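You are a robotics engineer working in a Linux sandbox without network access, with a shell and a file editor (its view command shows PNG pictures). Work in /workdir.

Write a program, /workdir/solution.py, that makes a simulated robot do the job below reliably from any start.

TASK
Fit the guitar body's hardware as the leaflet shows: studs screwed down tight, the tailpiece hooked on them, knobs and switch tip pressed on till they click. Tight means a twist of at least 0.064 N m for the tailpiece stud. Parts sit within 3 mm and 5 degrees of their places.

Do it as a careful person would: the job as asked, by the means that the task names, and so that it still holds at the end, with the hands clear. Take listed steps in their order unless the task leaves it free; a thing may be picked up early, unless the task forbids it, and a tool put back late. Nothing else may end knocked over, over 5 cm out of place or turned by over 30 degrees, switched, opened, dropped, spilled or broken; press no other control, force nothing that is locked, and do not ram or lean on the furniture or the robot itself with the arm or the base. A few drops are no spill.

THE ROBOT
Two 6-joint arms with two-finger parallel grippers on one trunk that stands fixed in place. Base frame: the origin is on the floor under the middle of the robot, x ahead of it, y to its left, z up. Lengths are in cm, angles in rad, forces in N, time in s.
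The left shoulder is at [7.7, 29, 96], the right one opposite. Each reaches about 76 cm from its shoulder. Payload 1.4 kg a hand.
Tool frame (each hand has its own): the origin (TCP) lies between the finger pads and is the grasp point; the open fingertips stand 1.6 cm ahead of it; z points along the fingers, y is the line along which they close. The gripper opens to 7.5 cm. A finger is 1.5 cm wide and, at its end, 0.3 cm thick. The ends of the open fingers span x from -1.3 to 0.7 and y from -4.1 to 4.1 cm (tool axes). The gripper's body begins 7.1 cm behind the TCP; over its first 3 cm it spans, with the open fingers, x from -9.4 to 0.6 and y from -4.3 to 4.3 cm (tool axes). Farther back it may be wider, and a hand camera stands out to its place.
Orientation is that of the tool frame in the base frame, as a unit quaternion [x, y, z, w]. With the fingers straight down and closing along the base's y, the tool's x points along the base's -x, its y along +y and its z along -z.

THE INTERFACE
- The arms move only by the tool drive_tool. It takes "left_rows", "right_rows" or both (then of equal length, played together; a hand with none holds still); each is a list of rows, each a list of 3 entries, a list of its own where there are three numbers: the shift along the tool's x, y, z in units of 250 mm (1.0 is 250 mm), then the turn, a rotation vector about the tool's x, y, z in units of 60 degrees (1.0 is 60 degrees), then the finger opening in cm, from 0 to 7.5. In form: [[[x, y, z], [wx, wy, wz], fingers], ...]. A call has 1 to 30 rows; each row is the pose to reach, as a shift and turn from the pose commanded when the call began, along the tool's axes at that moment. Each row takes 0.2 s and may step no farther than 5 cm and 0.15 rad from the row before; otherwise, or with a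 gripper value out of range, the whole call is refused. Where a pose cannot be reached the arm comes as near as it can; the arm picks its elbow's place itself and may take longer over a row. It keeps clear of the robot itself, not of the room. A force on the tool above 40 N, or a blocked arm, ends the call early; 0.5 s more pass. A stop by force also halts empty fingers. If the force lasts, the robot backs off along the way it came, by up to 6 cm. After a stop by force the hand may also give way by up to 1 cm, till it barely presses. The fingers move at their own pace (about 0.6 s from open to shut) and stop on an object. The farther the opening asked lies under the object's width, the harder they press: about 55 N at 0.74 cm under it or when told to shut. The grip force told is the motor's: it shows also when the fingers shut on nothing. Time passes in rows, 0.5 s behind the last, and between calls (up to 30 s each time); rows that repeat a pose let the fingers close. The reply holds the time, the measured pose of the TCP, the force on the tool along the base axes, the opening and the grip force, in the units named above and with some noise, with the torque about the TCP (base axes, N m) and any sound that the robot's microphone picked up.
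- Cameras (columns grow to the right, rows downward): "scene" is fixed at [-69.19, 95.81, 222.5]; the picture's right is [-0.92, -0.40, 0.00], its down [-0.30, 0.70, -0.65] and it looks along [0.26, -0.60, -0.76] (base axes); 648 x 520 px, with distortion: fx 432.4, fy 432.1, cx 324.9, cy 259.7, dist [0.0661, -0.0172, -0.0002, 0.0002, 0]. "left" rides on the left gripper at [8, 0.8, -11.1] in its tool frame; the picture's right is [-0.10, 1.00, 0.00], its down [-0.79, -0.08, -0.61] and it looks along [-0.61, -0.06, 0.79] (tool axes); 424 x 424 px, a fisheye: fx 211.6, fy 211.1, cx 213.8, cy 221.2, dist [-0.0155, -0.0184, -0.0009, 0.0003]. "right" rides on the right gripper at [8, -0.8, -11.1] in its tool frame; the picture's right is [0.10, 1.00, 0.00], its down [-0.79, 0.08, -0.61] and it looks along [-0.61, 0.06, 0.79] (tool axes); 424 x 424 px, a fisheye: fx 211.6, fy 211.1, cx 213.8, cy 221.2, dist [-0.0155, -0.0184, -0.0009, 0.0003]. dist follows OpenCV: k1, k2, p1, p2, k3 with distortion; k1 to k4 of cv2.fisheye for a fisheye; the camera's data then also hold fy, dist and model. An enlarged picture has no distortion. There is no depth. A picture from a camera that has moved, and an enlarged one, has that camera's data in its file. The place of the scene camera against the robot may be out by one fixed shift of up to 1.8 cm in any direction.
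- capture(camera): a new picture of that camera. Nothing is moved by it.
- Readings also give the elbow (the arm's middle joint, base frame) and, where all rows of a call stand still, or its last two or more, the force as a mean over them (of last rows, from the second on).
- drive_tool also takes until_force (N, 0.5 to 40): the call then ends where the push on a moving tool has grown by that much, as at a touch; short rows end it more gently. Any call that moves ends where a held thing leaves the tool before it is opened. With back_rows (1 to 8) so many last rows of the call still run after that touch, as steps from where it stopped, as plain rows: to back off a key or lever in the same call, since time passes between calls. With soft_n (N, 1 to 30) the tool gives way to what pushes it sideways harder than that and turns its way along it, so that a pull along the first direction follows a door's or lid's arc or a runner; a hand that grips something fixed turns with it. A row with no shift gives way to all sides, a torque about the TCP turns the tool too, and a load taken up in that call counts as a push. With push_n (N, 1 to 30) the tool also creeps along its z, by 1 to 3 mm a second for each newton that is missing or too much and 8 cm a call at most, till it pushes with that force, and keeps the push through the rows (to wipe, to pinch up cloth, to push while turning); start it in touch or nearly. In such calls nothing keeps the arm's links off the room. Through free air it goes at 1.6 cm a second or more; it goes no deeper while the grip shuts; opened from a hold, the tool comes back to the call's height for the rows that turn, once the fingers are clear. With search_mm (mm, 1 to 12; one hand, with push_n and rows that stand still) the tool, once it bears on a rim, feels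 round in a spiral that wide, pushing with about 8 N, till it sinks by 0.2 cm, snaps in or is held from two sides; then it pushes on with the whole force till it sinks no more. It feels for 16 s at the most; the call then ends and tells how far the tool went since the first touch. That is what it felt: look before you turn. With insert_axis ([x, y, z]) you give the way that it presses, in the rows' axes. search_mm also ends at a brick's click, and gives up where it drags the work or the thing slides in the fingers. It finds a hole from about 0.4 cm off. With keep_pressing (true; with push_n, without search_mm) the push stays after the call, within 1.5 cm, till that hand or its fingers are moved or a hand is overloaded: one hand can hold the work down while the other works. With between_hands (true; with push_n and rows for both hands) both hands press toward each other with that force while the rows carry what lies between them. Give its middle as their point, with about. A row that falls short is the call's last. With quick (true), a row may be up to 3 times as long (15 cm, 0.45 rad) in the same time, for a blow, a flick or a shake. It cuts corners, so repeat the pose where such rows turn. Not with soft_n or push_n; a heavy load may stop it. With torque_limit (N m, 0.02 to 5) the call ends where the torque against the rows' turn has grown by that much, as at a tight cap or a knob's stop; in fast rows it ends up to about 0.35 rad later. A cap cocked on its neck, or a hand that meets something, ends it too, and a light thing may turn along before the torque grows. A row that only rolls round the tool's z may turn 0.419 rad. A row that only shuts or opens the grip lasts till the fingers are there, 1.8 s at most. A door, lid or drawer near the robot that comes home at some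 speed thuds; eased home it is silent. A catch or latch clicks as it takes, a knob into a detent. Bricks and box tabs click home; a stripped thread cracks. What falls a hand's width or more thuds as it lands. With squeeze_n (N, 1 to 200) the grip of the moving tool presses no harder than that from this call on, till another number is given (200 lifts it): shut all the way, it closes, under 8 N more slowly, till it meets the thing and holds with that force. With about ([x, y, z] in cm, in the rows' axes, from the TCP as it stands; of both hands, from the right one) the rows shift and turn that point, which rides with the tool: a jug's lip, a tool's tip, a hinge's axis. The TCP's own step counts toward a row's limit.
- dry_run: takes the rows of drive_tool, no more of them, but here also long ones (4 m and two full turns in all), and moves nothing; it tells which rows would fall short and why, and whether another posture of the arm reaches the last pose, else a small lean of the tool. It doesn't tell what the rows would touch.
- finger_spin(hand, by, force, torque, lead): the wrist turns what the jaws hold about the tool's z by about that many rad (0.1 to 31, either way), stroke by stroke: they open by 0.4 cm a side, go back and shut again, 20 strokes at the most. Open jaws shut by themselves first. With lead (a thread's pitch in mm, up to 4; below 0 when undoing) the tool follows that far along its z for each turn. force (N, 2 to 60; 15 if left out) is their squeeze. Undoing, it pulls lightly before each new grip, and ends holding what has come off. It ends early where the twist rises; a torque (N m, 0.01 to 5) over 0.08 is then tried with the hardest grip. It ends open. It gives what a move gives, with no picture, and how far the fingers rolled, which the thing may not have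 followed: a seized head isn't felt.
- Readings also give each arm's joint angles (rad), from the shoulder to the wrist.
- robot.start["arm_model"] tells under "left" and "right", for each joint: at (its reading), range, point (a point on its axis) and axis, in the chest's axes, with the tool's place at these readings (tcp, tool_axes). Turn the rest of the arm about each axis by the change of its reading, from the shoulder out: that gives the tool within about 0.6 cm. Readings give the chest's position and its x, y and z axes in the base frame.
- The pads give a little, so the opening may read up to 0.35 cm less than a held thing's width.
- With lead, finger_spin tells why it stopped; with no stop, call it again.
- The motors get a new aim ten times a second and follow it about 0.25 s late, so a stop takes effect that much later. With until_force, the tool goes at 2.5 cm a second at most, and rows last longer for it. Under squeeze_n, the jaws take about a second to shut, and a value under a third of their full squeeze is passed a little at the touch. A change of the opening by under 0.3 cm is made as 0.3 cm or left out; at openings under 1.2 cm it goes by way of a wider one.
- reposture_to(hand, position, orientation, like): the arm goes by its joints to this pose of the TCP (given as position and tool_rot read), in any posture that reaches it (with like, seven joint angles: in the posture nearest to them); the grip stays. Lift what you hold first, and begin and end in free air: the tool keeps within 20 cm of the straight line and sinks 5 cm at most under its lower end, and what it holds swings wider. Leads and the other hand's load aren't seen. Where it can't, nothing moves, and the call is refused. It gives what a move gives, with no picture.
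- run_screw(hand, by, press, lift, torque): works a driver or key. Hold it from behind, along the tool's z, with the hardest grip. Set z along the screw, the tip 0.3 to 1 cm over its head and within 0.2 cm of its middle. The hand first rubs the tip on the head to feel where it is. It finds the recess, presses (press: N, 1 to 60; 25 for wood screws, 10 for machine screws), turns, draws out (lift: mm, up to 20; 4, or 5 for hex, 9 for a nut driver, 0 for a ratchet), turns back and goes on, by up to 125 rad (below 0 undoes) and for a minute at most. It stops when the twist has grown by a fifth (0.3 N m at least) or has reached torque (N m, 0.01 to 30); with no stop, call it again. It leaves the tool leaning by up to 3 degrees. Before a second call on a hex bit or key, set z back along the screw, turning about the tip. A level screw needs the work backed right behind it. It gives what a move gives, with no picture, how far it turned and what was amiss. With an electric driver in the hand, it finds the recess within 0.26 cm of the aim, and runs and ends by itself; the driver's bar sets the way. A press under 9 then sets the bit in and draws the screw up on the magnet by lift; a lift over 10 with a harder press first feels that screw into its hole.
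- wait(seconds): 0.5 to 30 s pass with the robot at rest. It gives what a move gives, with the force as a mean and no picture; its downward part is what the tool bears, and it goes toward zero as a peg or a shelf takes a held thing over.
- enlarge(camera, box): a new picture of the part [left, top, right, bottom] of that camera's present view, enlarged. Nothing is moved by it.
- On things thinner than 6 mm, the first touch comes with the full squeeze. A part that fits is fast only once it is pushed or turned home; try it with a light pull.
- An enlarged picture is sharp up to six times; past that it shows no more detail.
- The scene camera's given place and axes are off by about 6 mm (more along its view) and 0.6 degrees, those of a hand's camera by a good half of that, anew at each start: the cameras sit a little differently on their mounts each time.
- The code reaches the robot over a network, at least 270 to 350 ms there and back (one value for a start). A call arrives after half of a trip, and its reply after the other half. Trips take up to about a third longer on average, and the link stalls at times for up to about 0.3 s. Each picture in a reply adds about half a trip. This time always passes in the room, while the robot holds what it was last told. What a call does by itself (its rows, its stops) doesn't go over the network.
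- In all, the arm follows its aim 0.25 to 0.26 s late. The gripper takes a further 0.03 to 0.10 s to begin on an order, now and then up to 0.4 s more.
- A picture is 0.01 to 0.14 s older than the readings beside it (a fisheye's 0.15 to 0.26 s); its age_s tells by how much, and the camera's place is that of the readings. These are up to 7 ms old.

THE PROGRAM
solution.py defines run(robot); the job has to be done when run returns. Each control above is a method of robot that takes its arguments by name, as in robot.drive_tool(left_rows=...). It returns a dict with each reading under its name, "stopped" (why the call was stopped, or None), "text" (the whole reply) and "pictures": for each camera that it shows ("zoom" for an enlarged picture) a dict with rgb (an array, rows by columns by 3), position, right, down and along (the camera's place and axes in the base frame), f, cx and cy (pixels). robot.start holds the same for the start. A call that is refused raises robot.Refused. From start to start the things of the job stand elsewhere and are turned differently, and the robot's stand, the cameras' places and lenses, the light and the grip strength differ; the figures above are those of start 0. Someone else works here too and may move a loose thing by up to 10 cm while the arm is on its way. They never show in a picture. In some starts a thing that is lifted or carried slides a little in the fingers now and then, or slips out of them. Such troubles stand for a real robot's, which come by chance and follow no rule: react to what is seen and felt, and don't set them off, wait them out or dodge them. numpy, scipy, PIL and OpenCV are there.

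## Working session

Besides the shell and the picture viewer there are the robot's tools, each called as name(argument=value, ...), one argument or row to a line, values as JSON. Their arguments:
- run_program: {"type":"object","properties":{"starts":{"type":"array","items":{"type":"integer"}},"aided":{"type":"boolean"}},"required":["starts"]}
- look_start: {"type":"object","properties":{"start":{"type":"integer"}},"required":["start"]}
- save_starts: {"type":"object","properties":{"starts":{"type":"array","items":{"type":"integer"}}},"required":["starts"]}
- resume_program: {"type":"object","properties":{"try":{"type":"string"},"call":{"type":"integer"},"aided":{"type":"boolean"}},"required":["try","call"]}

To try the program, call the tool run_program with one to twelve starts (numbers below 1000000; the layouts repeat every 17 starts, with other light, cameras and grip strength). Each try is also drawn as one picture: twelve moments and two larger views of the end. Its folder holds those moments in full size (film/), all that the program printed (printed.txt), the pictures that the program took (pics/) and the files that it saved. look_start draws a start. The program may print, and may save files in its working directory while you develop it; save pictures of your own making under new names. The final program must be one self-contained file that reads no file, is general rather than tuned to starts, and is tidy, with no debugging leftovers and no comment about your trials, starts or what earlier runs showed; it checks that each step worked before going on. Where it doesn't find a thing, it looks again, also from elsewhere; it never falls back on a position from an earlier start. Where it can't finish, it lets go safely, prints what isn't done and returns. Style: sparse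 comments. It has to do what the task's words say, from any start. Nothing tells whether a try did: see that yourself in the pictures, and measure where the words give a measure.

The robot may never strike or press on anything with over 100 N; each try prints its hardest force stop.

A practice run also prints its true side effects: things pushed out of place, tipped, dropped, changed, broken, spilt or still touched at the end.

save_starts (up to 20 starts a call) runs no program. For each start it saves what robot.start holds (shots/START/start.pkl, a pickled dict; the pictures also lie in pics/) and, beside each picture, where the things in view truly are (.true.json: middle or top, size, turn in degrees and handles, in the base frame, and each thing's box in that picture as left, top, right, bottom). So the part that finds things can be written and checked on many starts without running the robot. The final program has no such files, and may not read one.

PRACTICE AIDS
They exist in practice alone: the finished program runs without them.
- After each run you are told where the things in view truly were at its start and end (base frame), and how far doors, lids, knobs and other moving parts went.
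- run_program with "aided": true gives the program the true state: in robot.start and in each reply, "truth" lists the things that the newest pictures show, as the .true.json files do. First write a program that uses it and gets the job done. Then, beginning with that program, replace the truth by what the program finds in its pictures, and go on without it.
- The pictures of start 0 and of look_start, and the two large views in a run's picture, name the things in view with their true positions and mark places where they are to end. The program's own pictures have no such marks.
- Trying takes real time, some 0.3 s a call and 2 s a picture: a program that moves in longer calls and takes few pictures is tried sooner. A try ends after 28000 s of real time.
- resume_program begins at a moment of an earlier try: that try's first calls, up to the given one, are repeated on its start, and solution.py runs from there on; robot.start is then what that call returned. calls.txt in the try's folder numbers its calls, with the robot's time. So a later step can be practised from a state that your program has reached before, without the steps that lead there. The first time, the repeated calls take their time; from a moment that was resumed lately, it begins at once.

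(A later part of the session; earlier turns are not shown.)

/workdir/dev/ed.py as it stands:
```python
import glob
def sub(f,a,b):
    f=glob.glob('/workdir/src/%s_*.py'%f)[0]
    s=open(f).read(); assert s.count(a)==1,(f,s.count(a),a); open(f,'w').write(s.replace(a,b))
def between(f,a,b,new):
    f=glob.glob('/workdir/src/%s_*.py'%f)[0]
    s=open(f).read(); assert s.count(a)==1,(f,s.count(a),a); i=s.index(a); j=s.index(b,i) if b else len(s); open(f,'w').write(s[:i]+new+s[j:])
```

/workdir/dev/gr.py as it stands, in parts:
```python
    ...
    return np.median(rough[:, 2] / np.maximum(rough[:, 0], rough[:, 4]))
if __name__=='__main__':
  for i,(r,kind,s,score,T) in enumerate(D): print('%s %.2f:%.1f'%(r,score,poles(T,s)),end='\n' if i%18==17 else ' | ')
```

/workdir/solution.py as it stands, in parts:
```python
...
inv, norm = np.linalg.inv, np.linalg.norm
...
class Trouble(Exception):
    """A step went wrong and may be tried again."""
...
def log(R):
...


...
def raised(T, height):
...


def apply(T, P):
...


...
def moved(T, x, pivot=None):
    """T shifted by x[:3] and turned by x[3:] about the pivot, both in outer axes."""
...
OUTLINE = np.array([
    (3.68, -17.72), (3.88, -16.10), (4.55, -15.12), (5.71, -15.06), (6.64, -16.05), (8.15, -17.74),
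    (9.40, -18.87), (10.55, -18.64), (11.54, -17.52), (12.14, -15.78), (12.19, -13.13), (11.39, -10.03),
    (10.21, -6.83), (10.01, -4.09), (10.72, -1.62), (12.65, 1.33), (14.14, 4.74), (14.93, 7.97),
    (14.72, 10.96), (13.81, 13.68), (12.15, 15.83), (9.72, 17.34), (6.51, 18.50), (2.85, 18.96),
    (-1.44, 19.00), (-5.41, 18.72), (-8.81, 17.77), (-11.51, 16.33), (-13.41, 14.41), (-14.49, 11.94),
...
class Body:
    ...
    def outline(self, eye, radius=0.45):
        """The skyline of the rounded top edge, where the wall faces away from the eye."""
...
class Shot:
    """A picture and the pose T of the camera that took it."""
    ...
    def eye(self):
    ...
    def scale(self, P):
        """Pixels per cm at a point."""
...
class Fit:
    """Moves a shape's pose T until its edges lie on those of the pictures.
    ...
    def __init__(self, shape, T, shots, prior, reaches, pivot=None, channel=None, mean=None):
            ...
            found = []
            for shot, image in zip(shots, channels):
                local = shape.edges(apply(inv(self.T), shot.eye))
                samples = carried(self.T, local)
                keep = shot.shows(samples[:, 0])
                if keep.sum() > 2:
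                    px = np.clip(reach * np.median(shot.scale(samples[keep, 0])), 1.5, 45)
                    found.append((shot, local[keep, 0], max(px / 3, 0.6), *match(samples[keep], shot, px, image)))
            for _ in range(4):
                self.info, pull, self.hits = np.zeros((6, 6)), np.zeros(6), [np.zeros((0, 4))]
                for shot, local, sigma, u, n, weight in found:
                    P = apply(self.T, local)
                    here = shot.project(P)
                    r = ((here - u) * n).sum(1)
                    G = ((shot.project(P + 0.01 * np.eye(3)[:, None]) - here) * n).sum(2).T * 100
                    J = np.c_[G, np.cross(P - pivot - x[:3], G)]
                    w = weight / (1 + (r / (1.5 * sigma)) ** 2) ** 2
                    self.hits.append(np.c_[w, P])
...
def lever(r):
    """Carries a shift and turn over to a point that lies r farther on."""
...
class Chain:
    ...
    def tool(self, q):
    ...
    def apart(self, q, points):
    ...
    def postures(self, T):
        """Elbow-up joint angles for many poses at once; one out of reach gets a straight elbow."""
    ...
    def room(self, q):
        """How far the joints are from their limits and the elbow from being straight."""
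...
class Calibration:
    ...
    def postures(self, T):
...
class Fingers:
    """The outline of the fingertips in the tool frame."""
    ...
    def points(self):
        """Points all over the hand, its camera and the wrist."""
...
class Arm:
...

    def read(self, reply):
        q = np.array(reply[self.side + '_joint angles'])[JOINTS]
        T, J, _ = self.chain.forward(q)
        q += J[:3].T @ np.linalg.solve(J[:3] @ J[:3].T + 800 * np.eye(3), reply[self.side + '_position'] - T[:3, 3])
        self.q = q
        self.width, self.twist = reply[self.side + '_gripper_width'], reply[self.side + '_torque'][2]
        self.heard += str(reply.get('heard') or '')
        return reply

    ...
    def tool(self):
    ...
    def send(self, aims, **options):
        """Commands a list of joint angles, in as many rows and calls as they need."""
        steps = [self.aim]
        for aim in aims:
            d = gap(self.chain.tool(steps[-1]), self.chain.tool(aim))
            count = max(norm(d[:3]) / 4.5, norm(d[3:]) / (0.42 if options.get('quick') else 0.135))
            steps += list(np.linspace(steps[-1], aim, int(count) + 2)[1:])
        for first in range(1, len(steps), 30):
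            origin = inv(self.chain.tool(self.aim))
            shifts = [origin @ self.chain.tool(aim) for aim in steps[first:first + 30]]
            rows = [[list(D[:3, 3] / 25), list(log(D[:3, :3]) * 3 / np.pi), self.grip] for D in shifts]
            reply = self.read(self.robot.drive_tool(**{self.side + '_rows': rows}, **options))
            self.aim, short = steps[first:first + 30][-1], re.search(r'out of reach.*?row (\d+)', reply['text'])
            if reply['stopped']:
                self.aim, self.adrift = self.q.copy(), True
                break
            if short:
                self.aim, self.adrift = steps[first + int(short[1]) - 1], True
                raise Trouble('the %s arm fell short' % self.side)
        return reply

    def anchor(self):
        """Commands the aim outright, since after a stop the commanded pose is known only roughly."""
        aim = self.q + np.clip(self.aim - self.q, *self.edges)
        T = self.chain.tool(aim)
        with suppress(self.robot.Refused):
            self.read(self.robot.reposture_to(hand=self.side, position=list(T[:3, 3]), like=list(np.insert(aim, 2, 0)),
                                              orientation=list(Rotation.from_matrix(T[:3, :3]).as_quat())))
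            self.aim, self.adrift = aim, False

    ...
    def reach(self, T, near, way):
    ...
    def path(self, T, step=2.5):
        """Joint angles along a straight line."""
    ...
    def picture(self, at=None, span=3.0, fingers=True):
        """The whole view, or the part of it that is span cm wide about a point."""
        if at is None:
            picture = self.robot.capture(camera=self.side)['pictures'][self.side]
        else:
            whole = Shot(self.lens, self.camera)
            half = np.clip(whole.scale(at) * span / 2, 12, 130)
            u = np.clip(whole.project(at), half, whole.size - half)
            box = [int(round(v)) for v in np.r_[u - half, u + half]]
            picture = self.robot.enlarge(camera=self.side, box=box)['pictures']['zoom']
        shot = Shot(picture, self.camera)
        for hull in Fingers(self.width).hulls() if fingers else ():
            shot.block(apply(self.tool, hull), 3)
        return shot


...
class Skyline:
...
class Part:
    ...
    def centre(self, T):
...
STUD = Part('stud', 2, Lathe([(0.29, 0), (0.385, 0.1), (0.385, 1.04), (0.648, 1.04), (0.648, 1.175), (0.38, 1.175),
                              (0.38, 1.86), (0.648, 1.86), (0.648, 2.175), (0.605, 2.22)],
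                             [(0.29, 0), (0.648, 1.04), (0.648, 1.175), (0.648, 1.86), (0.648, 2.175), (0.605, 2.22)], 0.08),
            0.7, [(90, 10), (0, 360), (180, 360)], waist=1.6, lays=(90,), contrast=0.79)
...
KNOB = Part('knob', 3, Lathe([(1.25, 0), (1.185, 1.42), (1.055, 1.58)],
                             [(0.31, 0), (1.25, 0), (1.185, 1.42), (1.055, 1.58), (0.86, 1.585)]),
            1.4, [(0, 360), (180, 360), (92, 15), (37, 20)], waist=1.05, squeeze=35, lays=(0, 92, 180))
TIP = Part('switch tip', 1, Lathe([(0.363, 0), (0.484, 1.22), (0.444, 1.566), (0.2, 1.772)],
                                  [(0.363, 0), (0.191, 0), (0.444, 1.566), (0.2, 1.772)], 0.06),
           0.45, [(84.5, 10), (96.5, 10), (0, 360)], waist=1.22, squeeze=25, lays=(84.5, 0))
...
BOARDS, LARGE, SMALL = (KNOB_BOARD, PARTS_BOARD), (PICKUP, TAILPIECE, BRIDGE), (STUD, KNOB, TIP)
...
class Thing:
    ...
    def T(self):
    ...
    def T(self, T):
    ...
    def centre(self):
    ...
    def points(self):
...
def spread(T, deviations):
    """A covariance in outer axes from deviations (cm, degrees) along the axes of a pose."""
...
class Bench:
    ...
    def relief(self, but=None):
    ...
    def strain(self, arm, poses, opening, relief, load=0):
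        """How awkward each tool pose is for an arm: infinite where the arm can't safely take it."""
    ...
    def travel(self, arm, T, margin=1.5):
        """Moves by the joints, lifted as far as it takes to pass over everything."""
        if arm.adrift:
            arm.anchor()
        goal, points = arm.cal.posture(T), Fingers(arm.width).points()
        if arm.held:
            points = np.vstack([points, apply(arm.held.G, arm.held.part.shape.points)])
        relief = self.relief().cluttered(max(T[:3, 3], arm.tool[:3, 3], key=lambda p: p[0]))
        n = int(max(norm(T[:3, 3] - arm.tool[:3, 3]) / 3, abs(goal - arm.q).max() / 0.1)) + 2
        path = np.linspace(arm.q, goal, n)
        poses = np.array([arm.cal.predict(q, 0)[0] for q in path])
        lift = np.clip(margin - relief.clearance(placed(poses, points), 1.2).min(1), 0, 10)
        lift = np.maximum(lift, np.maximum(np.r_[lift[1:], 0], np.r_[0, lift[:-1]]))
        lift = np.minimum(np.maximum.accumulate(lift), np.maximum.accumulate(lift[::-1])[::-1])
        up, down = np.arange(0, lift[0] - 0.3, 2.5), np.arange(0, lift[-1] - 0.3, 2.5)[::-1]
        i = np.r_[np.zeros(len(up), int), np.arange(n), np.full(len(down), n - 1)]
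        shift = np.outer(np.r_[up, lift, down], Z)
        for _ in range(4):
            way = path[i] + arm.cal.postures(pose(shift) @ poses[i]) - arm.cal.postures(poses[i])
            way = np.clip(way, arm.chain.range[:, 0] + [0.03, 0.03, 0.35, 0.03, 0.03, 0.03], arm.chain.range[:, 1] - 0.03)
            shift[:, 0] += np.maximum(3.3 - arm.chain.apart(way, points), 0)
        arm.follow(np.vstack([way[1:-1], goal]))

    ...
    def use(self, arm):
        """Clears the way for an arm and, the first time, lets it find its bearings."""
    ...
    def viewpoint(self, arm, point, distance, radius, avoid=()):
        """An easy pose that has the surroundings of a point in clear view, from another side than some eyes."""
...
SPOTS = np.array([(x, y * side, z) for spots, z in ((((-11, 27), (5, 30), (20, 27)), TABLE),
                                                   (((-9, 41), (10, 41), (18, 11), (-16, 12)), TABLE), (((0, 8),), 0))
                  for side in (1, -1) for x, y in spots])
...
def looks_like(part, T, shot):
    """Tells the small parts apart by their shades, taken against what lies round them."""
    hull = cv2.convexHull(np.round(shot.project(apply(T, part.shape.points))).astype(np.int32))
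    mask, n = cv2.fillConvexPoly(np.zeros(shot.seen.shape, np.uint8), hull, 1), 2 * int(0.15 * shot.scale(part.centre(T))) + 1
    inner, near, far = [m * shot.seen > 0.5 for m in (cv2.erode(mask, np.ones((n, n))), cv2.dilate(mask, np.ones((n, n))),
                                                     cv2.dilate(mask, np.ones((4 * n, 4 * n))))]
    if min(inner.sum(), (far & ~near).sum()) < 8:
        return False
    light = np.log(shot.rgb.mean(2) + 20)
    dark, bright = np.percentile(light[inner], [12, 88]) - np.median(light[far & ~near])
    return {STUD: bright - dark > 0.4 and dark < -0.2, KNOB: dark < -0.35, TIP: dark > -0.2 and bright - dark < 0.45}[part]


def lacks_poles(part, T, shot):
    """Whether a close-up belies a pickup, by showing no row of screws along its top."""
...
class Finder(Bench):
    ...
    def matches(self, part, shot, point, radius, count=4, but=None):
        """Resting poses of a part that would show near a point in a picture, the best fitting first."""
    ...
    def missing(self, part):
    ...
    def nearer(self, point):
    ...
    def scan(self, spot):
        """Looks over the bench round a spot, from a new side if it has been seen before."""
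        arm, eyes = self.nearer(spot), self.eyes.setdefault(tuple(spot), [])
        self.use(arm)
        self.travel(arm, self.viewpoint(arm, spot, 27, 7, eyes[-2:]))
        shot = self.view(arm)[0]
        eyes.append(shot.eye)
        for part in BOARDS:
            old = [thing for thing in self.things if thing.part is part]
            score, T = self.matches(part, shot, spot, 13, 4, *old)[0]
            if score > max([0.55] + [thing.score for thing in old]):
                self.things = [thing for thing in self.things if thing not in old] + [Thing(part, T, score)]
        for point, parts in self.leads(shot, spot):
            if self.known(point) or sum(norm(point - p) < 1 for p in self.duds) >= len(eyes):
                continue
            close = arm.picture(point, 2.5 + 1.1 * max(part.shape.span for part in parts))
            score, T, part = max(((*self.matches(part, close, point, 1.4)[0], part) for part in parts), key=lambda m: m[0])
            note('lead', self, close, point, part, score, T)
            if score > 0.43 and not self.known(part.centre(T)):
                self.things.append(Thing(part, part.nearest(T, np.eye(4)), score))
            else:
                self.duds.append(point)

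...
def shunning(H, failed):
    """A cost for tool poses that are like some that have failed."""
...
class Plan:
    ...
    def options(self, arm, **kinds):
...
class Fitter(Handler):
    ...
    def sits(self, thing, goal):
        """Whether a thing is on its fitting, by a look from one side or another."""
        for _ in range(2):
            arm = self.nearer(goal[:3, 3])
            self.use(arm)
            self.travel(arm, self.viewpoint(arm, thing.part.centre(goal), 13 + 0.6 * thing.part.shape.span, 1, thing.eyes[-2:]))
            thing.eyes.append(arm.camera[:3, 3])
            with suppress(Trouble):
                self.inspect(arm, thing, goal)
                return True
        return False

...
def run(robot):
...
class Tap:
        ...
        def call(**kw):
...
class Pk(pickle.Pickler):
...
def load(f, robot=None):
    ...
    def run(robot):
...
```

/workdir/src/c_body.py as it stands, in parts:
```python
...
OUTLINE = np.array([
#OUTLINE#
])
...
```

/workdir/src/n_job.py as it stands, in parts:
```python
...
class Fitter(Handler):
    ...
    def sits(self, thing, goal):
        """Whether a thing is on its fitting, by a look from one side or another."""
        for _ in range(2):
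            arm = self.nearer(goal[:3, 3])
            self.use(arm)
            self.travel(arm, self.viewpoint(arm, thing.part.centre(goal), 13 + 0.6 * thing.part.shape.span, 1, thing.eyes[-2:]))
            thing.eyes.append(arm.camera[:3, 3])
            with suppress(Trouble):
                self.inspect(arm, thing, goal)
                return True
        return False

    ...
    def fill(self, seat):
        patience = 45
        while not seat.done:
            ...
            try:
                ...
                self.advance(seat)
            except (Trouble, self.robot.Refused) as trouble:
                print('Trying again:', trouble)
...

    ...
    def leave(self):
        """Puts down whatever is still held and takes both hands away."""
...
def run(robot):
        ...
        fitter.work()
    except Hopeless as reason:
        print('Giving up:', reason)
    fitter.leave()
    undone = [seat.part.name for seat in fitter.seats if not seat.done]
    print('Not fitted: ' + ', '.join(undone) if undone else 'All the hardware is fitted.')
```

```bash
cd /workdir/dev; cp -r ../src /workdir/dev/src_0320; cat > /tmp/p.py <<'E'
from ed import *
sub('f','''    def read(self, reply):''','''    def call(self, control, **arguments):
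        try:
            return getattr(self.robot, control)(**arguments)
        except self.robot.Refused as refusal:
            raise Trouble('the robot refused a call (%s)' % refusal) from refusal

    def read(self, reply):''')
sub('f',"self.robot.drive_tool(**{self.side + '_rows': rows}, **options)","self.call('drive_tool', **{self.side + '_rows': rows}, **options)")
sub('f','''        with suppress(self.robot.Refused):
            self.read(self.robot.reposture_to(hand=self.side, position=list(T[:3, 3]), like=list(np.insert(aim, 2, 0)),
                                              orientation=list(Rotation.from_matrix(T[:3, :3]).as_quat())))''','''        with suppress(Trouble):
            self.read(self.call('reposture_to', hand=self.side, position=list(T[:3, 3]), like=list(np.insert(aim, 2, 0)),
                                orientation=list(Rotation.from_matrix(T[:3, :3]).as_quat())))''')
sub('f',"self.robot.capture(camera=self.side)","self.call('capture', camera=self.side)")
sub('f',"self.robot.enlarge(camera=self.side, box=box)","self.call('enlarge', camera=self.side, box=box)")
sub('n',"except (Trouble, self.robot.Refused) as trouble:","except (Trouble, ValueError, cv2.error) as trouble:")
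f='/workdir/src/n_job.py'; s=open(f).read().replace('Trouble, self.robot.Refused','Trouble'); open(f,'w').write(s)
sub('n','''    except Hopeless as reason:
        print('Giving up:', reason)
    fitter.leave()
''','''    except Exception as reason:
        print('Giving up:', reason)
    fitter.leave()
''')
E
PYTHONPATH=$PYTHONPATH:. python3 /tmp/p.py; cat > build.py <<'E'
import sys,glob,re,numpy as np
def text(extra=()):
    s=''.join(open(f).read() for f in sorted(glob.glob('/workdir/src/[a-z]_*.py')))
    if '#OUTLINE#' in s:
        O=np.load('/workdir/dev/outline.npy')
        s=s.replace('#OUTLINE#','\n'.join('    '+' '.join('(%.2f, %.2f),'%tuple(p) for p in O[i:i+6]) for i in range(0,len(O),6)))
    return s+''.join(open(f).read() for f in extra)
if __name__=='__main__':
    s=text(sys.argv[1:])
    if len(sys.argv)==1: s=re.sub(r'(?m)^ *note\(.*\n','',s)
    open('/workdir/solution.py','w').write(s)
E
cat > lint.py <<'E'
import ast,re,collections
s=open('/workdir/solution.py').read(); t=ast.parse(s)
words=collections.Counter(re.findall(r'[A-Za-z_]\w*',s))
loads={n.id for n in ast.walk(t) if isinstance(n,ast.Name) and isinstance(n.ctx,ast.Load)}|{n.attr for n in ast.walk(t) if isinstance(n,ast.Attribute) and isinstance(n.ctx,ast.Load)}
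for n in ast.walk(t):
    if isinstance(n,(ast.FunctionDef,ast.ClassDef)) and n.name not in loads and not n.name.startswith('__'): print('unused def',n.name)
    if isinstance(n,ast.Attribute) and isinstance(n.ctx,ast.Store) and n.attr not in loads: print('unused attr',n.attr,n.lineno)
    if isinstance(n,ast.FunctionDef):
        L={m.id for m in ast.walk(n) if isinstance(m,ast.Name) and isinstance(m.ctx,ast.Load)}
        for m in ast.walk(n):
            if isinstance(m,ast.Name) and isinstance(m.ctx,ast.Store) and m.id not in L and m.id!='_': print('unused var',n.name,m.id,m.lineno)
        for a in n.args.args:
            if a.arg not in L and a.arg!='self': print('unused arg',n.name,a.arg)
for n in t.body:
    if isinstance(n,ast.Assign):
        for m in ast.walk(n):
            if isinstance(m,ast.Name) and isinstance(m.ctx,ast.Store) and m.id not in loads: print('unused global',m.id)
for i,l in enumerate(s.split('\n')):
    if len(l)>120: print(i+1,len(l),l.strip()[:200])
E
python3 build.py; python3 lint.py
```

```text
unused def run
582 141 return T, J, np.hstack([lever(T[:3, 3] - apply(base, self.chain.points[1])), J, J * gravity, J * way, np.kron(np.eye(2), T[:3, :3])])
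661 122 rings = [np.array([(x, self.half + y, z) for x in (0.66, back) for y in (0, thick)]) for z, back, thick in levels]
727 121 self.read(self.call('reposture_to', hand=self.side, position=list(T[:3, 3]), like=list(np.insert(aim, 2, 0)),
769 128 path.append(self.reach(moved(here, share * d), q, np.where(abs(q - self.q) > 0.004, np.sign(q - self.q), self.way)))
915 125 [(0.29, 0), (0.648, 1.04), (0.648, 1.175), (0.648, 1.86), (0.648, 2.175), (0.605, 2.22)], 0.08),
978 121 score = cv2.GaussianBlur(np.clip(rest.max(2) - 0.02, 0, 0.3) * seen, (0, 0), 3.5) * (norm(P - spot, axis=2) < radius)
1111 125 solids += [apply(thing.T, solid.points) for solid in getattr(thing.part.shape, 'solids', [thing.part.shape])]
1156 122 way = np.clip(way, arm.chain.range[:, 0] + [0.03, 0.03, 0.35, 0.03, 0.03, 0.03], arm.chain.range[:, 1] - 0.03)
1177 123 for price, back, off, aside in ((0, 1, 10, 0), (1, 1, 0, 25), (1, 1, 0, -25), (1.5, 1.35, 10, 0), (2, 1.35, 0, 25),
1211 124 T = Fit(Skyline(self.body), T, masked[:1], doubt, np.geomspace(min(reach, 4), 0.4, 5), tool[:3, 3], Shot.teal).T
1212 124 fit = Fit(self.body, T, masked, doubt, np.geomspace(np.clip(reach, 0.3, 0.7), 0.08, 4), tool[:3, 3], mean=np.eye(4))
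1258 125 if arm.chain.room(arm.cal.postures(H)) > 0.1 and arm.chain.apart(arm.cal.postures(H), Fingers(7.5).points()) > 4:
1295 126 mask, n = cv2.fillConvexPoly(np.zeros(shot.seen.shape, np.uint8), hull, 1), 2 * int(0.15 * shot.scale(part.centre(T))) + 1
1296 122 inner, near, far = [m * shot.seen > 0.5 for m in (cv2.erode(mask, np.ones((n, n))), cv2.dilate(mask, np.ones((n, n))),
1302 123 return {STUD: bright - dark > 0.4 and dark < -0.2, KNOB: dark < -0.35, TIP: dark > -0.2 and bright - dark < 0.45}[part]
1357 125 score -= 0.17 * (part in SMALL and not looks_like(part, fit.T, shot)) + 0.25 * lacks_poles(part, fit.T, shot)
1401 123 score, T, part = max(((*self.matches(part, close, point, 1.4)[0], part) for part in parts), key=lambda m: m[0])
1414 125 fellows = [t.centre for t in self.things if t.part.count > 1 and self.missing(t.part)] or [self.busy.tool[:3, 3]]
1415 122 i = min(unseen, key=lambda i: norm(SPOTS[i] - fellows, axis=1).min() + 30 * (SPOTS[i, 1] * fellows[0][1] < 0))
1423 124 if sum(t.part is thing.part and t.score > thing.score + 0.1 for t in self.things) < thing.part.count]
1427 126 near = [t for t in self.things if t is not thing and t.part not in BOARDS and t.score < 1 and t.near(thing.centre, 6)]
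1438 129 return min(loose, key=lambda t: t.centre[0] + 60 * t.failures - 100 * min(t.score, 0.55) - 100 * t.near(near, 1))
1502 123 risk = np.where(ends, 1.5 + (90 - off) / 10, off / 10) + (roll / 11) ** 2 + 0.7 * (spare < 1) + ((tilt + 10) / 55) ** 2
1543 121 return self.bench.strain(arm, raised(H, drop), self.part.size[1] + 1.8, self.relief) + self.later[arm] + 3 * drop
1554 128 found = [holds(part, T, (0,) if part.round and abs(T[2, 2]) > 0.97 else (0, 180), (0,), (1.8,)) for T in rests[:, 0, 0]]
1556 121 risk = np.concatenate([np.where(np.arange(len(found)) == k, f[2][:, None], np.inf) for k, f in enumerate(found)])
1557 122 there = [bench.strain(arm, rests @ K[:, None, None, None], part.size[1] + 1.8, self.relief) for arm in bench.arms]
1588 127 options += [o for arm in self.bench.arms for o in self.options(arm, rolls=(-8, 0, 8), shifts=shifts, steepest=-54)]
1615 121 on = norm(error[:2]) < 0.25 and askew < (9 if part.round else 4) and -0.4 < error[2] < (1.05 if part.round else 0.27)
1700 126 relief, prior = self.relief(), spread(arm.tool, [slack, 0.05, slack, 1.5 * aslant, 25 * slack * aslant, 1.5 * aslant])
1885 129 cost = self.strain(arm, H, 0, relief, 37) + 5 * abs(R[:, 2, 0]) + (arm is not self.busy) + shunning(H, thing.shunned)
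1928 128 self.travel(arm, self.viewpoint(arm, thing.part.centre(goal), 13 + 0.6 * thing.part.shape.span, 1, thing.eyes[-2:]))
```

```bash
cd /workdir/dev; cat > /tmp/p.py <<'E'
from ed import *
sub('e',"""        return T, J, np.hstack([lever(T[:3, 3] - apply(base, self.chain.points[1])), J, J * gravity, J * way, np.kron(np.eye(2), T[:3, :3])])""",
"""        arm = lever(T[:3, 3] - apply(base, self.chain.points[1]))
        return T, J, np.hstack([arm, J, J * gravity, J * way, np.kron(np.eye(2), T[:3, :3])])""")
sub('f',"""for y in (0, thick)]) for z, back, thick in levels]""","""for y in (0, thick)])
                 for z, back, thick in levels]""")
sub('f',"""position=list(T[:3, 3]), like=list(np.insert(aim, 2, 0)),
                                orientation=list(Rotation.from_matrix(T[:3, :3]).as_quat())))""","""position=list(T[:3, 3]),
                                orientation=list(Rotation.from_matrix(T[:3, :3]).as_quat()),
                                like=list(np.insert(aim, 2, 0))))""")
sub('f',"""            path.append(self.reach(moved(here, share * d), q, np.where(abs(q - self.q) > 0.004, np.sign(q - self.q), self.way)))""",
"""            way = np.where(abs(q - self.q) > 0.004, np.sign(q - self.q), self.way)
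            path.append(self.reach(moved(here, share * d), q, way))""")
sub('h',"""(0.648, 2.175), (0.605, 2.22)], 0.08),""","""(0.648, 2.175), (0.605, 2.22)],
                             0.08),""")
sub('h',"""    score = cv2.GaussianBlur(np.clip(rest.max(2) - 0.02, 0, 0.3) * seen, (0, 0), 3.5) * (norm(P - spot, axis=2) < radius)""",
"""    score = cv2.GaussianBlur(np.clip(rest.max(2) - 0.02, 0, 0.3) * seen, (0, 0), 3.5)
    score = score * (norm(P - spot, axis=2) < radius)""")
sub('j',"""                solids += [apply(thing.T, solid.points) for solid in getattr(thing.part.shape, 'solids', [thing.part.shape])]""",
"""                shape = thing.part.shape
                solids += [apply(thing.T, solid.points) for solid in getattr(shape, 'solids', [shape])]""")
sub('j',"""        for _ in range(4):
            way = path[i]""","""        low, high = arm.chain.range.T
        for _ in range(4):
            way = path[i]""")
sub('j',"arm.chain.range[:, 0] + [0.03, 0.03, 0.35, 0.03, 0.03, 0.03], arm.chain.range[:, 1] - 0.03)","low + [0.03, 0.03, 0.35, 0.03, 0.03, 0.03], high - 0.03)")
sub('j',"""(1.5, 1.35, 10, 0), (2, 1.35, 0, 25),
                                        (2, 1.35, 0, -25)""","""(1.5, 1.35, 10, 0),
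                                        (2, 1.35, 0, 25), (2, 1.35, 0, -25)""")
sub('j',"""            T = Fit(Skyline(self.body), T, masked[:1], doubt, np.geomspace(min(reach, 4), 0.4, 5), tool[:3, 3], Shot.teal).T
        fit = Fit(self.body, T, masked, doubt, np.geomspace(np.clip(reach, 0.3, 0.7), 0.08, 4), tool[:3, 3], mean=np.eye(4))""",
"""            reaches = np.geomspace(min(reach, 4), 0.4, 5)
            T = Fit(Skyline(self.body), T, masked[:1], doubt, reaches, tool[:3, 3], Shot.teal).T
        reaches = np.geomspace(np.clip(reach, 0.3, 0.7), 0.08, 4)
        fit = Fit(self.body, T, masked, doubt, reaches, tool[:3, 3], mean=np.eye(4))""")
sub('j',"""            if arm.chain.room(arm.cal.postures(H)) > 0.1 and arm.chain.apart(arm.cal.postures(H), Fingers(7.5).points()) > 4:""",
"""            q = arm.cal.postures(H)
            if arm.chain.room(q) > 0.1 and arm.chain.apart(q, Fingers(7.5).points()) > 4:""")
between('k',"    mask, n = cv2.fillConvexPoly","    if min(inner.sum()","""    mask = cv2.fillConvexPoly(np.zeros(shot.seen.shape, np.uint8), hull, 1)
    n = 2 * int(0.15 * shot.scale(part.centre(T))) + 1
    masks = cv2.erode(mask, np.ones((n, n))), cv2.dilate(mask, np.ones((n, n))), cv2.dilate(mask, np.ones((4 * n, 4 * n)))
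    inner, near, far = [m * shot.seen > 0.5 for m in masks]
""".replace("    masks = cv2.erode(mask, np.ones((n, n))), cv2.dilate(mask, np.ones((n, n))), cv2.dilate(mask, np.ones((4 * n, 4 * n)))","    masks = [cv2.erode(mask, np.ones((n, n)))] + [cv2.dilate(mask, np.ones((k, k))) for k in (n, 4 * n)]"))
sub('k',"""    return {STUD: bright - dark > 0.4 and dark < -0.2, KNOB: dark < -0.35, TIP: dark > -0.2 and bright - dark < 0.45}[part]""",
"""    span = bright - dark
    return {STUD: span > 0.4 and dark < -0.2, KNOB: dark < -0.35, TIP: dark > -0.2 and span < 0.45}[part]""")
sub('k',"""                score -= 0.17 * (part in SMALL and not looks_like(part, fit.T, shot)) + 0.25 * lacks_poles(part, fit.T, shot)
                found.append((score, fit.T))""","""                score -= 0.17 * (part in SMALL and not looks_like(part, fit.T, shot))
                found.append((score - 0.25 * lacks_poles(part, fit.T, shot), fit.T))""")
sub('k',"""            score, T, part = max(((*self.matches(part, close, point, 1.4)[0], part) for part in parts), key=lambda m: m[0])""",
"""            found = [(*self.matches(part, close, point, 1.4)[0], part) for part in parts]
            score, T, part = max(found, key=lambda m: m[0])""")
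sub('k',"""            fellows = [t.centre for t in self.things if t.part.count > 1 and self.missing(t.part)] or [self.busy.tool[:3, 3]]
            i = min(unseen, key=lambda i: norm(SPOTS[i] - fellows, axis=1).min() + 30 * (SPOTS[i, 1] * fellows[0][1] < 0))""",
"""            kin = [t.centre for t in self.things if t.part.count > 1 and self.missing(t.part)]
            kin = kin or [self.busy.tool[:3, 3]]
            i = min(unseen, key=lambda i: norm(SPOTS[i] - kin, axis=1).min() + 30 * (SPOTS[i, 1] * kin[0][1] < 0))""")
sub('k',"""        self.things = [thing for thing in self.things
                       if sum(t.part is thing.part and t.score > thing.score + 0.1 for t in self.things) < thing.part.count]""",
"""        self.things = [thing for thing in self.things if thing.part.count >
                       sum(t.part is thing.part and t.score > thing.score + 0.1 for t in self.things)]""")
sub('k',"""        near = [t for t in self.things if t is not thing and t.part not in BOARDS and t.score < 1 and t.near(thing.centre, 6)]""",
"""        near = [t for t in self.things
                if t is not thing and t.part not in BOARDS and t.score < 1 and t.near(thing.centre, 6)]""")
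sub('k',"""                return min(loose, key=lambda t: t.centre[0] + 60 * t.failures - 100 * min(t.score, 0.55) - 100 * t.near(near, 1))""",
"""                return min(loose, key=lambda t: t.centre[0] + 60 * t.failures - 100 * min(t.score, 0.55)
                           - 100 * t.near(near, 1))""")
sub('l',"""    risk = np.where(ends, 1.5 + (90 - off) / 10, off / 10) + (roll / 11) ** 2 + 0.7 * (spare < 1) + ((tilt + 10) / 55) ** 2
""","""    risk = np.where(ends, 1.5 + (90 - off) / 10, off / 10) + (roll / 11) ** 2 + 0.7 * (spare < 1)
    risk += ((tilt + 10) / 55) ** 2
""")
sub('l',"""        return self.bench.strain(arm, raised(H, drop), self.part.size[1] + 1.8, self.relief) + self.later[arm] + 3 * drop""",
"""        cost = self.bench.strain(arm, raised(H, drop), self.part.size[1] + 1.8, self.relief)
        return cost + self.later[arm] + 3 * drop""")
sub('l',"""(0, 180), (0,), (1.8,)) for T in rests[:, 0, 0]]""","""(0, 180), (0,), (1.8,))
                 for T in rests[:, 0, 0]]""")
sub('l',"""f[2][:, None], np.inf) for k, f in enumerate(found)])""","""f[2][:, None], np.inf)
                               for k, f in enumerate(found)])""")
sub('l',"""part.size[1] + 1.8, self.relief) for arm in bench.arms]""","""part.size[1] + 1.8, self.relief)
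                 for arm in bench.arms]""")
sub('l',"""            options += [o for arm in self.bench.arms for o in self.options(arm, rolls""","""            options += [o for arm in self.bench.arms
                        for o in self.options(arm, rolls""")
sub('m',"""    on = norm(error[:2]) < 0.25 and askew < (9 if part.round else 4) and -0.4 < error[2] < (1.05 if part.round else 0.27)
    return error[2] if on else None""","""    lean, height = (9, 1.05) if part.round else (4, 0.27)
    return error[2] if norm(error[:2]) < 0.25 and askew < lean and -0.4 < error[2] < height else None""")
sub('m',"""        relief, prior = self.relief(), spread(arm.tool, [slack, 0.05, slack, 1.5 * aslant, 25 * slack * aslant, 1.5 * aslant])
""","""        relief = self.relief()
        prior = spread(arm.tool, [slack, 0.05, slack, 1.5 * aslant, 25 * slack * aslant, 1.5 * aslant])
""")
sub('m',"""            cost = self.strain(arm, H, 0, relief, 37) + 5 * abs(R[:, 2, 0]) + (arm is not self.busy) + shunning(H, thing.shunned)
            options.append((cost.min() + max(norm(goal[:3, 3] - arm.cal.shoulder) - 45, 0) / 4, arm, H[cost.argmin()]))""",
"""            cost = self.strain(arm, H, 0, relief, 37) + 5 * abs(R[:, 2, 0]) + shunning(H, thing.shunned)
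            cost += (arm is not self.busy) + max(norm(goal[:3, 3] - arm.cal.shoulder) - 45, 0) / 4
            options.append((cost.min(), arm, H[cost.argmin()]))""")
sub('n',"""            arm = self.nearer(goal[:3, 3])
            self.use(arm)
            self.travel(arm, self.viewpoint(arm, thing.part.centre(goal), 13 + 0.6 * thing.part.shape.span, 1, thing.eyes[-2:]))""",
"""            arm, distance = self.nearer(goal[:3, 3]), 13 + 0.6 * thing.part.shape.span
            self.use(arm)
            self.travel(arm, self.viewpoint(arm, thing.part.centre(goal), distance, 1, thing.eyes[-2:]))""")
E
PYTHONPATH=$PYTHONPATH:. python3 /tmp/p.py; python3 build.py; python3 lint.py; cat > vf.py <<'E'
# check that /workdir/solution.py makes the same calls as a logged dev run
import sys,glob,numpy as np,pickle,time
d=sorted(glob.glob('/workdir/runs/%s*'%sys.argv[1]))[0]; st,L=pickle.load(open(d+'/log.pkl','rb'))
sys.path.insert(0,'/workdir'); import solution
def flat(x): 
    if isinstance(x,(list,tuple)): return [v for y in x for v in flat(y)]
    return [x]
class End(BaseException): pass
class R:
    start={k:v for k,v in st.items() if k!='truth'}; n=0; worst=0
    class Refused(Exception): pass
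    def __getattr__(s,name):
        def call(**kw):
            n,k,r=L[s.n]; s.n+=1
            if n!=name or set(k)!=set(kw) or any(len(flat(k[a]))!=len(flat(kw[a])) for a in k): print('DIFF',s.n,n,name); raise End
            for a in k:
                if not isinstance(k[a],str): s.worst=max(s.worst,np.abs(np.array(flat(k[a]),float)-np.array(flat(kw[a]),float)).max())
            return {a:b for a,b in r.items() if a!='truth'}
        return call
r=R(); t=time.time()
try: solution.run(r)
except End: pass
print(sys.argv[1],r.n,len(L),r.worst,time.time()-t)
E
(python3 vf.py 068 > /tmp/vf1.txt 2>&1 &); python3 vf.py 069; sleep 3; cat /tmp/vf1.txt
```

```text
unused def run
Trying again: the stud is not under the hand
Trying again: the stud is gone
Trying again: the knob is not under the hand
All the hardware is fitted.
069 900 900 0 152.1699938774109
Trying again: the switch tip is not under the hand
Trying again: the switch tip is gone
All the hardware is fitted.
068 828 828 0 136.95983457565308
```

run_program(
  starts=[108],
)

```text
start 108: the program ran to its end; ended at 1595 s after 860 calls; force stops 0; side effects: none; picture: runs/070_start108/film.png
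truly, at the start (base frame, cm): soapbar pickup middle [60.6, -10.7, 75.1], turned -96.0 degrees; soapbar pickup middle [48.7, -13.1, 75.1], turned 44.0 degrees; tailpiece middle [53.8, 39.4, 77.0], turned -90.0 degrees; bridge middle [53.8, 44.7, 76.9], turned -90.0 degrees; tailpiece stud middle [28.8, 44.7, 74.6], turned 27.0 degrees; control knob middle [57.1, -20.9, 74.8], turned -115.0 degrees; control knob middle [26.3, -13.3, 74.8], turned -99.0 degrees; control knob middle [30.8, -27.6, 74.8], turned -28.0 degrees; bass ukulele neck middle [34.0, -54.5, 75.4], turned -90.0 degrees; guitar body middle [44.5, 13.0, 77.3], turned -90.0 degrees; knob board middle [36.5, -16.5, 74.8], turned -90.0 degrees; parts board middle [47.3, 42.2, 75.1], turned -90.0 degrees
truly, at the end (base frame, cm): soapbar pickup middle [44.5, 12.6, 78.3], turned -90.0 degrees; soapbar pickup middle [44.5, 3.8, 78.3], turned 90.0 degrees; tailpiece middle [44.5, 21.9, 79.1], turned -90.0 degrees; bridge middle [44.6, 17.2, 79.7], turned -90.0 degrees; tailpiece stud middle [40.4, 21.8, 78.6], turned -47.0 degrees; tailpiece stud middle [48.6, 21.8, 78.6], turned 58.0 degrees; control knob middle [34.9, 25.8, 79.5], turned -113.0 degrees; control knob middle [35.3, 15.2, 79.5], turned -159.0 degrees; control knob middle [33.3, 20.4, 79.5], turned -54.0 degrees; switch tip middle [35.5, 0.5, 80.1], turned 5.0 degrees; bass ukulele neck middle [34.0, -54.5, 75.4], turned -90.0 degrees; purple power lead middle [33.7, 67.5, 74.3]; purple power plug middle [43.5, 63.5, 74.6], turned -90.0 degrees; parts board middle [47.3, 42.2, 75.1], turned -90.0 degrees; purple power plug middle [43.5, 71.5, 74.6], turned -90.0 degrees; orange patch plug middle [43.6, 78.5, 74.7], turned -90.0 degrees
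All the hardware is fitted.
```

View /workdir/runs/070_start108/film.png

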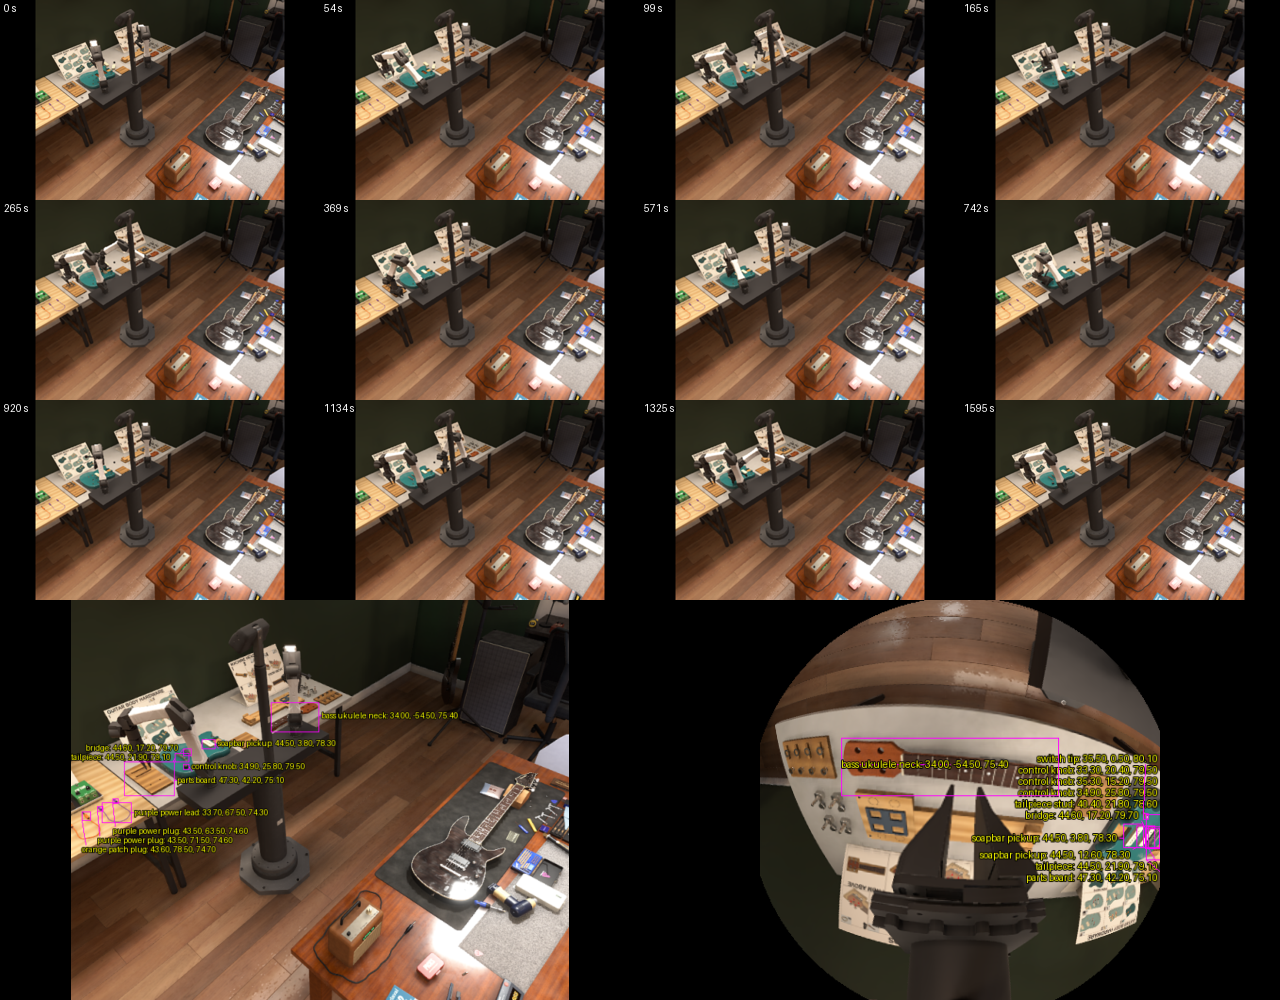

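```bash
cd /workdir/runs/070_start108; ls; cat printed.txt; tail -3 calls.txt; cp /workdir/solution.py /workdir/dev/final_v1.py
```

```text
calls.txt
film
film.png
pics
printed.txt
solution.py
All the hardware is fitted.
858 1588.1 s enlarge
859 1588.6 s enlarge
860 1594.4 s drive_tool
```

run_program(
  starts=[109,110],
)

```text
start 109: the program ran to its end; ended at 1430 s after 791 calls; force stops 1, the hardest at 40 N; side effects: none; picture: runs/071_start109/film.png
truly, at the start (base frame, cm): soapbar pickup middle [53.7, -20.2, 75.1], turned -81.0 degrees; soapbar pickup middle [64.0, -25.7, 75.1], turned -36.0 degrees; tailpiece middle [56.5, 29.1, 77.0], turned -90.0 degrees; bridge middle [56.5, 34.5, 76.9], turned -90.0 degrees; tailpiece stud middle [31.5, 35.6, 74.6], turned -41.0 degrees; tailpiece stud middle [32.5, 26.4, 74.6], turned 38.0 degrees; control knob middle [42.1, -36.8, 75.8], turned 175.0 degrees; control knob middle [32.6, -26.5, 75.8], turned -108.0 degrees; control knob middle [57.6, -35.4, 74.8], turned 18.0 degrees; switch tip middle [35.4, -16.9, 74.6], turned -149.0 degrees; guitar body middle [49.5, 3.0, 77.3], turned -90.0 degrees; knob board middle [37.4, -30.2, 74.8], turned -99.0 degrees; parts board middle [50.0, 32.0, 75.1], turned -90.0 degrees
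truly, at the end (base frame, cm): soapbar pickup middle [49.5, -6.1, 78.3], turned -90.0 degrees; soapbar pickup middle [49.5, 2.6, 78.3], turned -90.0 degrees; tailpiece middle [49.5, 12.0, 79.1], turned -90.0 degrees; bridge middle [49.5, 7.2, 79.7], turned -90.0 degrees; tailpiece stud middle [53.6, 11.8, 78.6], turned 98.0 degrees; tailpiece stud middle [45.4, 11.8, 78.6], turned 63.0 degrees; control knob middle [38.3, 10.4, 79.5], turned -166.0 degrees; control knob middle [40.3, 5.2, 79.5], turned -20.0 degrees; control knob middle [39.9, 15.8, 79.5], turned 63.0 degrees; switch tip middle [40.5, -9.5, 80.1], turned -155.0 degrees; purple power lead middle [38.7, 57.5, 74.3]; bass ukulele neck middle [39.0, -64.5, 75.4], turned -90.0 degrees; knob board middle [37.4, -30.2, 74.8], turned -99.0 degrees; purple power plug middle [48.5, 53.5, 74.6], turned -90.0 degrees; purple power plug middle [48.5, 61.5, 74.6], turned -90.0 degrees; orange patch plug middle [48.6, 68.5, 74.7], turned -90.0 degrees
Trying again: the left arm was held up (stopped in row 10 (left hand): the force on the tool passed its limit at 40 N (the readings are from after the stop); the commanded pose is now the measured one)
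All the hardware is fitted.

start 110: the program ran to its end; ended at 1605 s after 845 calls; force stops 0; side effects: none; picture: runs/071_start110/film.png
truly, at the start (base frame, cm): soapbar pickup middle [45.9, -30.0, 75.1], turned -84.0 degrees; soapbar pickup middle [50.0, -41.5, 75.1], turned -29.0 degrees; tailpiece middle [45.1, 18.0, 77.0], turned -90.0 degrees; bridge middle [45.1, 23.3, 76.9], turned -90.0 degrees; tailpiece stud middle [21.1, 20.1, 74.6], turned 104.0 degrees; tailpiece stud middle [46.4, 30.1, 74.6], turned 26.0 degrees; control knob middle [30.1, -41.8, 75.8], turned 125.0 degrees; control knob middle [25.6, -47.7, 74.8], turned 162.0 degrees; control knob middle [36.5, -39.9, 74.8], turned -110.0 degrees; switch tip middle [22.9, -45.0, 74.4], turned 82.0 degrees; guitar body middle [34.5, -7.0, 77.3], turned -90.0 degrees; knob board middle [23.7, -37.6, 74.8], turned -83.0 degrees; parts board middle [38.6, 20.8, 75.1], turned -90.0 degrees; leaflet middle [67.8, -11.2, 87.3], turned -97.0 degrees
truly, at the end (base frame, cm): soapbar pickup middle [34.5, -16.2, 78.3], turned -90.0 degrees; soapbar pickup middle [34.5, -7.4, 78.3], turned -90.0 degrees; tailpiece middle [34.6, 2.0, 79.1], turned -90.0 degrees; bridge middle [34.5, -2.8, 79.7], turned -90.0 degrees; tailpiece stud middle [38.6, 1.8, 78.6], turned 86.0 degrees; tailpiece stud middle [30.4, 1.8, 78.6], turned 42.0 degrees; control knob middle [23.3, 0.4, 79.5], turned 82.0 degrees; control knob middle [25.3, -4.8, 79.5], turned 173.0 degrees; control knob middle [24.9, 5.8, 79.5], turned -49.0 degrees; switch tip middle [25.5, -19.5, 80.1], turned 84.0 degrees; purple power lead middle [23.7, 47.5, 74.3]; purple power plug middle [33.5, 51.5,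 74.6], turned -90.0 degrees; purple power plug middle [33.5, 43.5, 74.6], turned -90.0 degrees; orange patch plug middle [33.6, 58.5, 74.7], turned -90.0 degrees; knob board middle [23.7, -37.6, 74.8], turned -83.0 degrees; bass ukulele neck middle [24.0, -74.5, 75.4], turned -90.0 degrees
All the hardware is fitted.
```

```bash
cd /workdir/runs/071_start109; cat printed.txt; grep -n reposture calls.txt; ls film; head -3 calls.txt
```

```text
Trying again: the left arm was held up (stopped in row 10 (left hand): the force on the tool passed its limit at 40 N (the readings are from after the stop); the commanded pose is now the measured one)
All the hardware is fitted.
320:320 600.5 s reposture_to
436:436 854.7 s reposture_to
702:702 1278.2 s reposture_to
00_0s.png
01_50s.png
02_94s.png
03_155s.png
04_218s.png
05_342s.png
06_476s.png
07_697s.png
08_817s.png
09_1006s.png
10_1177s.png
11_1430s.png
1 4.3 s drive_tool
2 5.7 s drive_tool
3 9.3 s drive_tool
```

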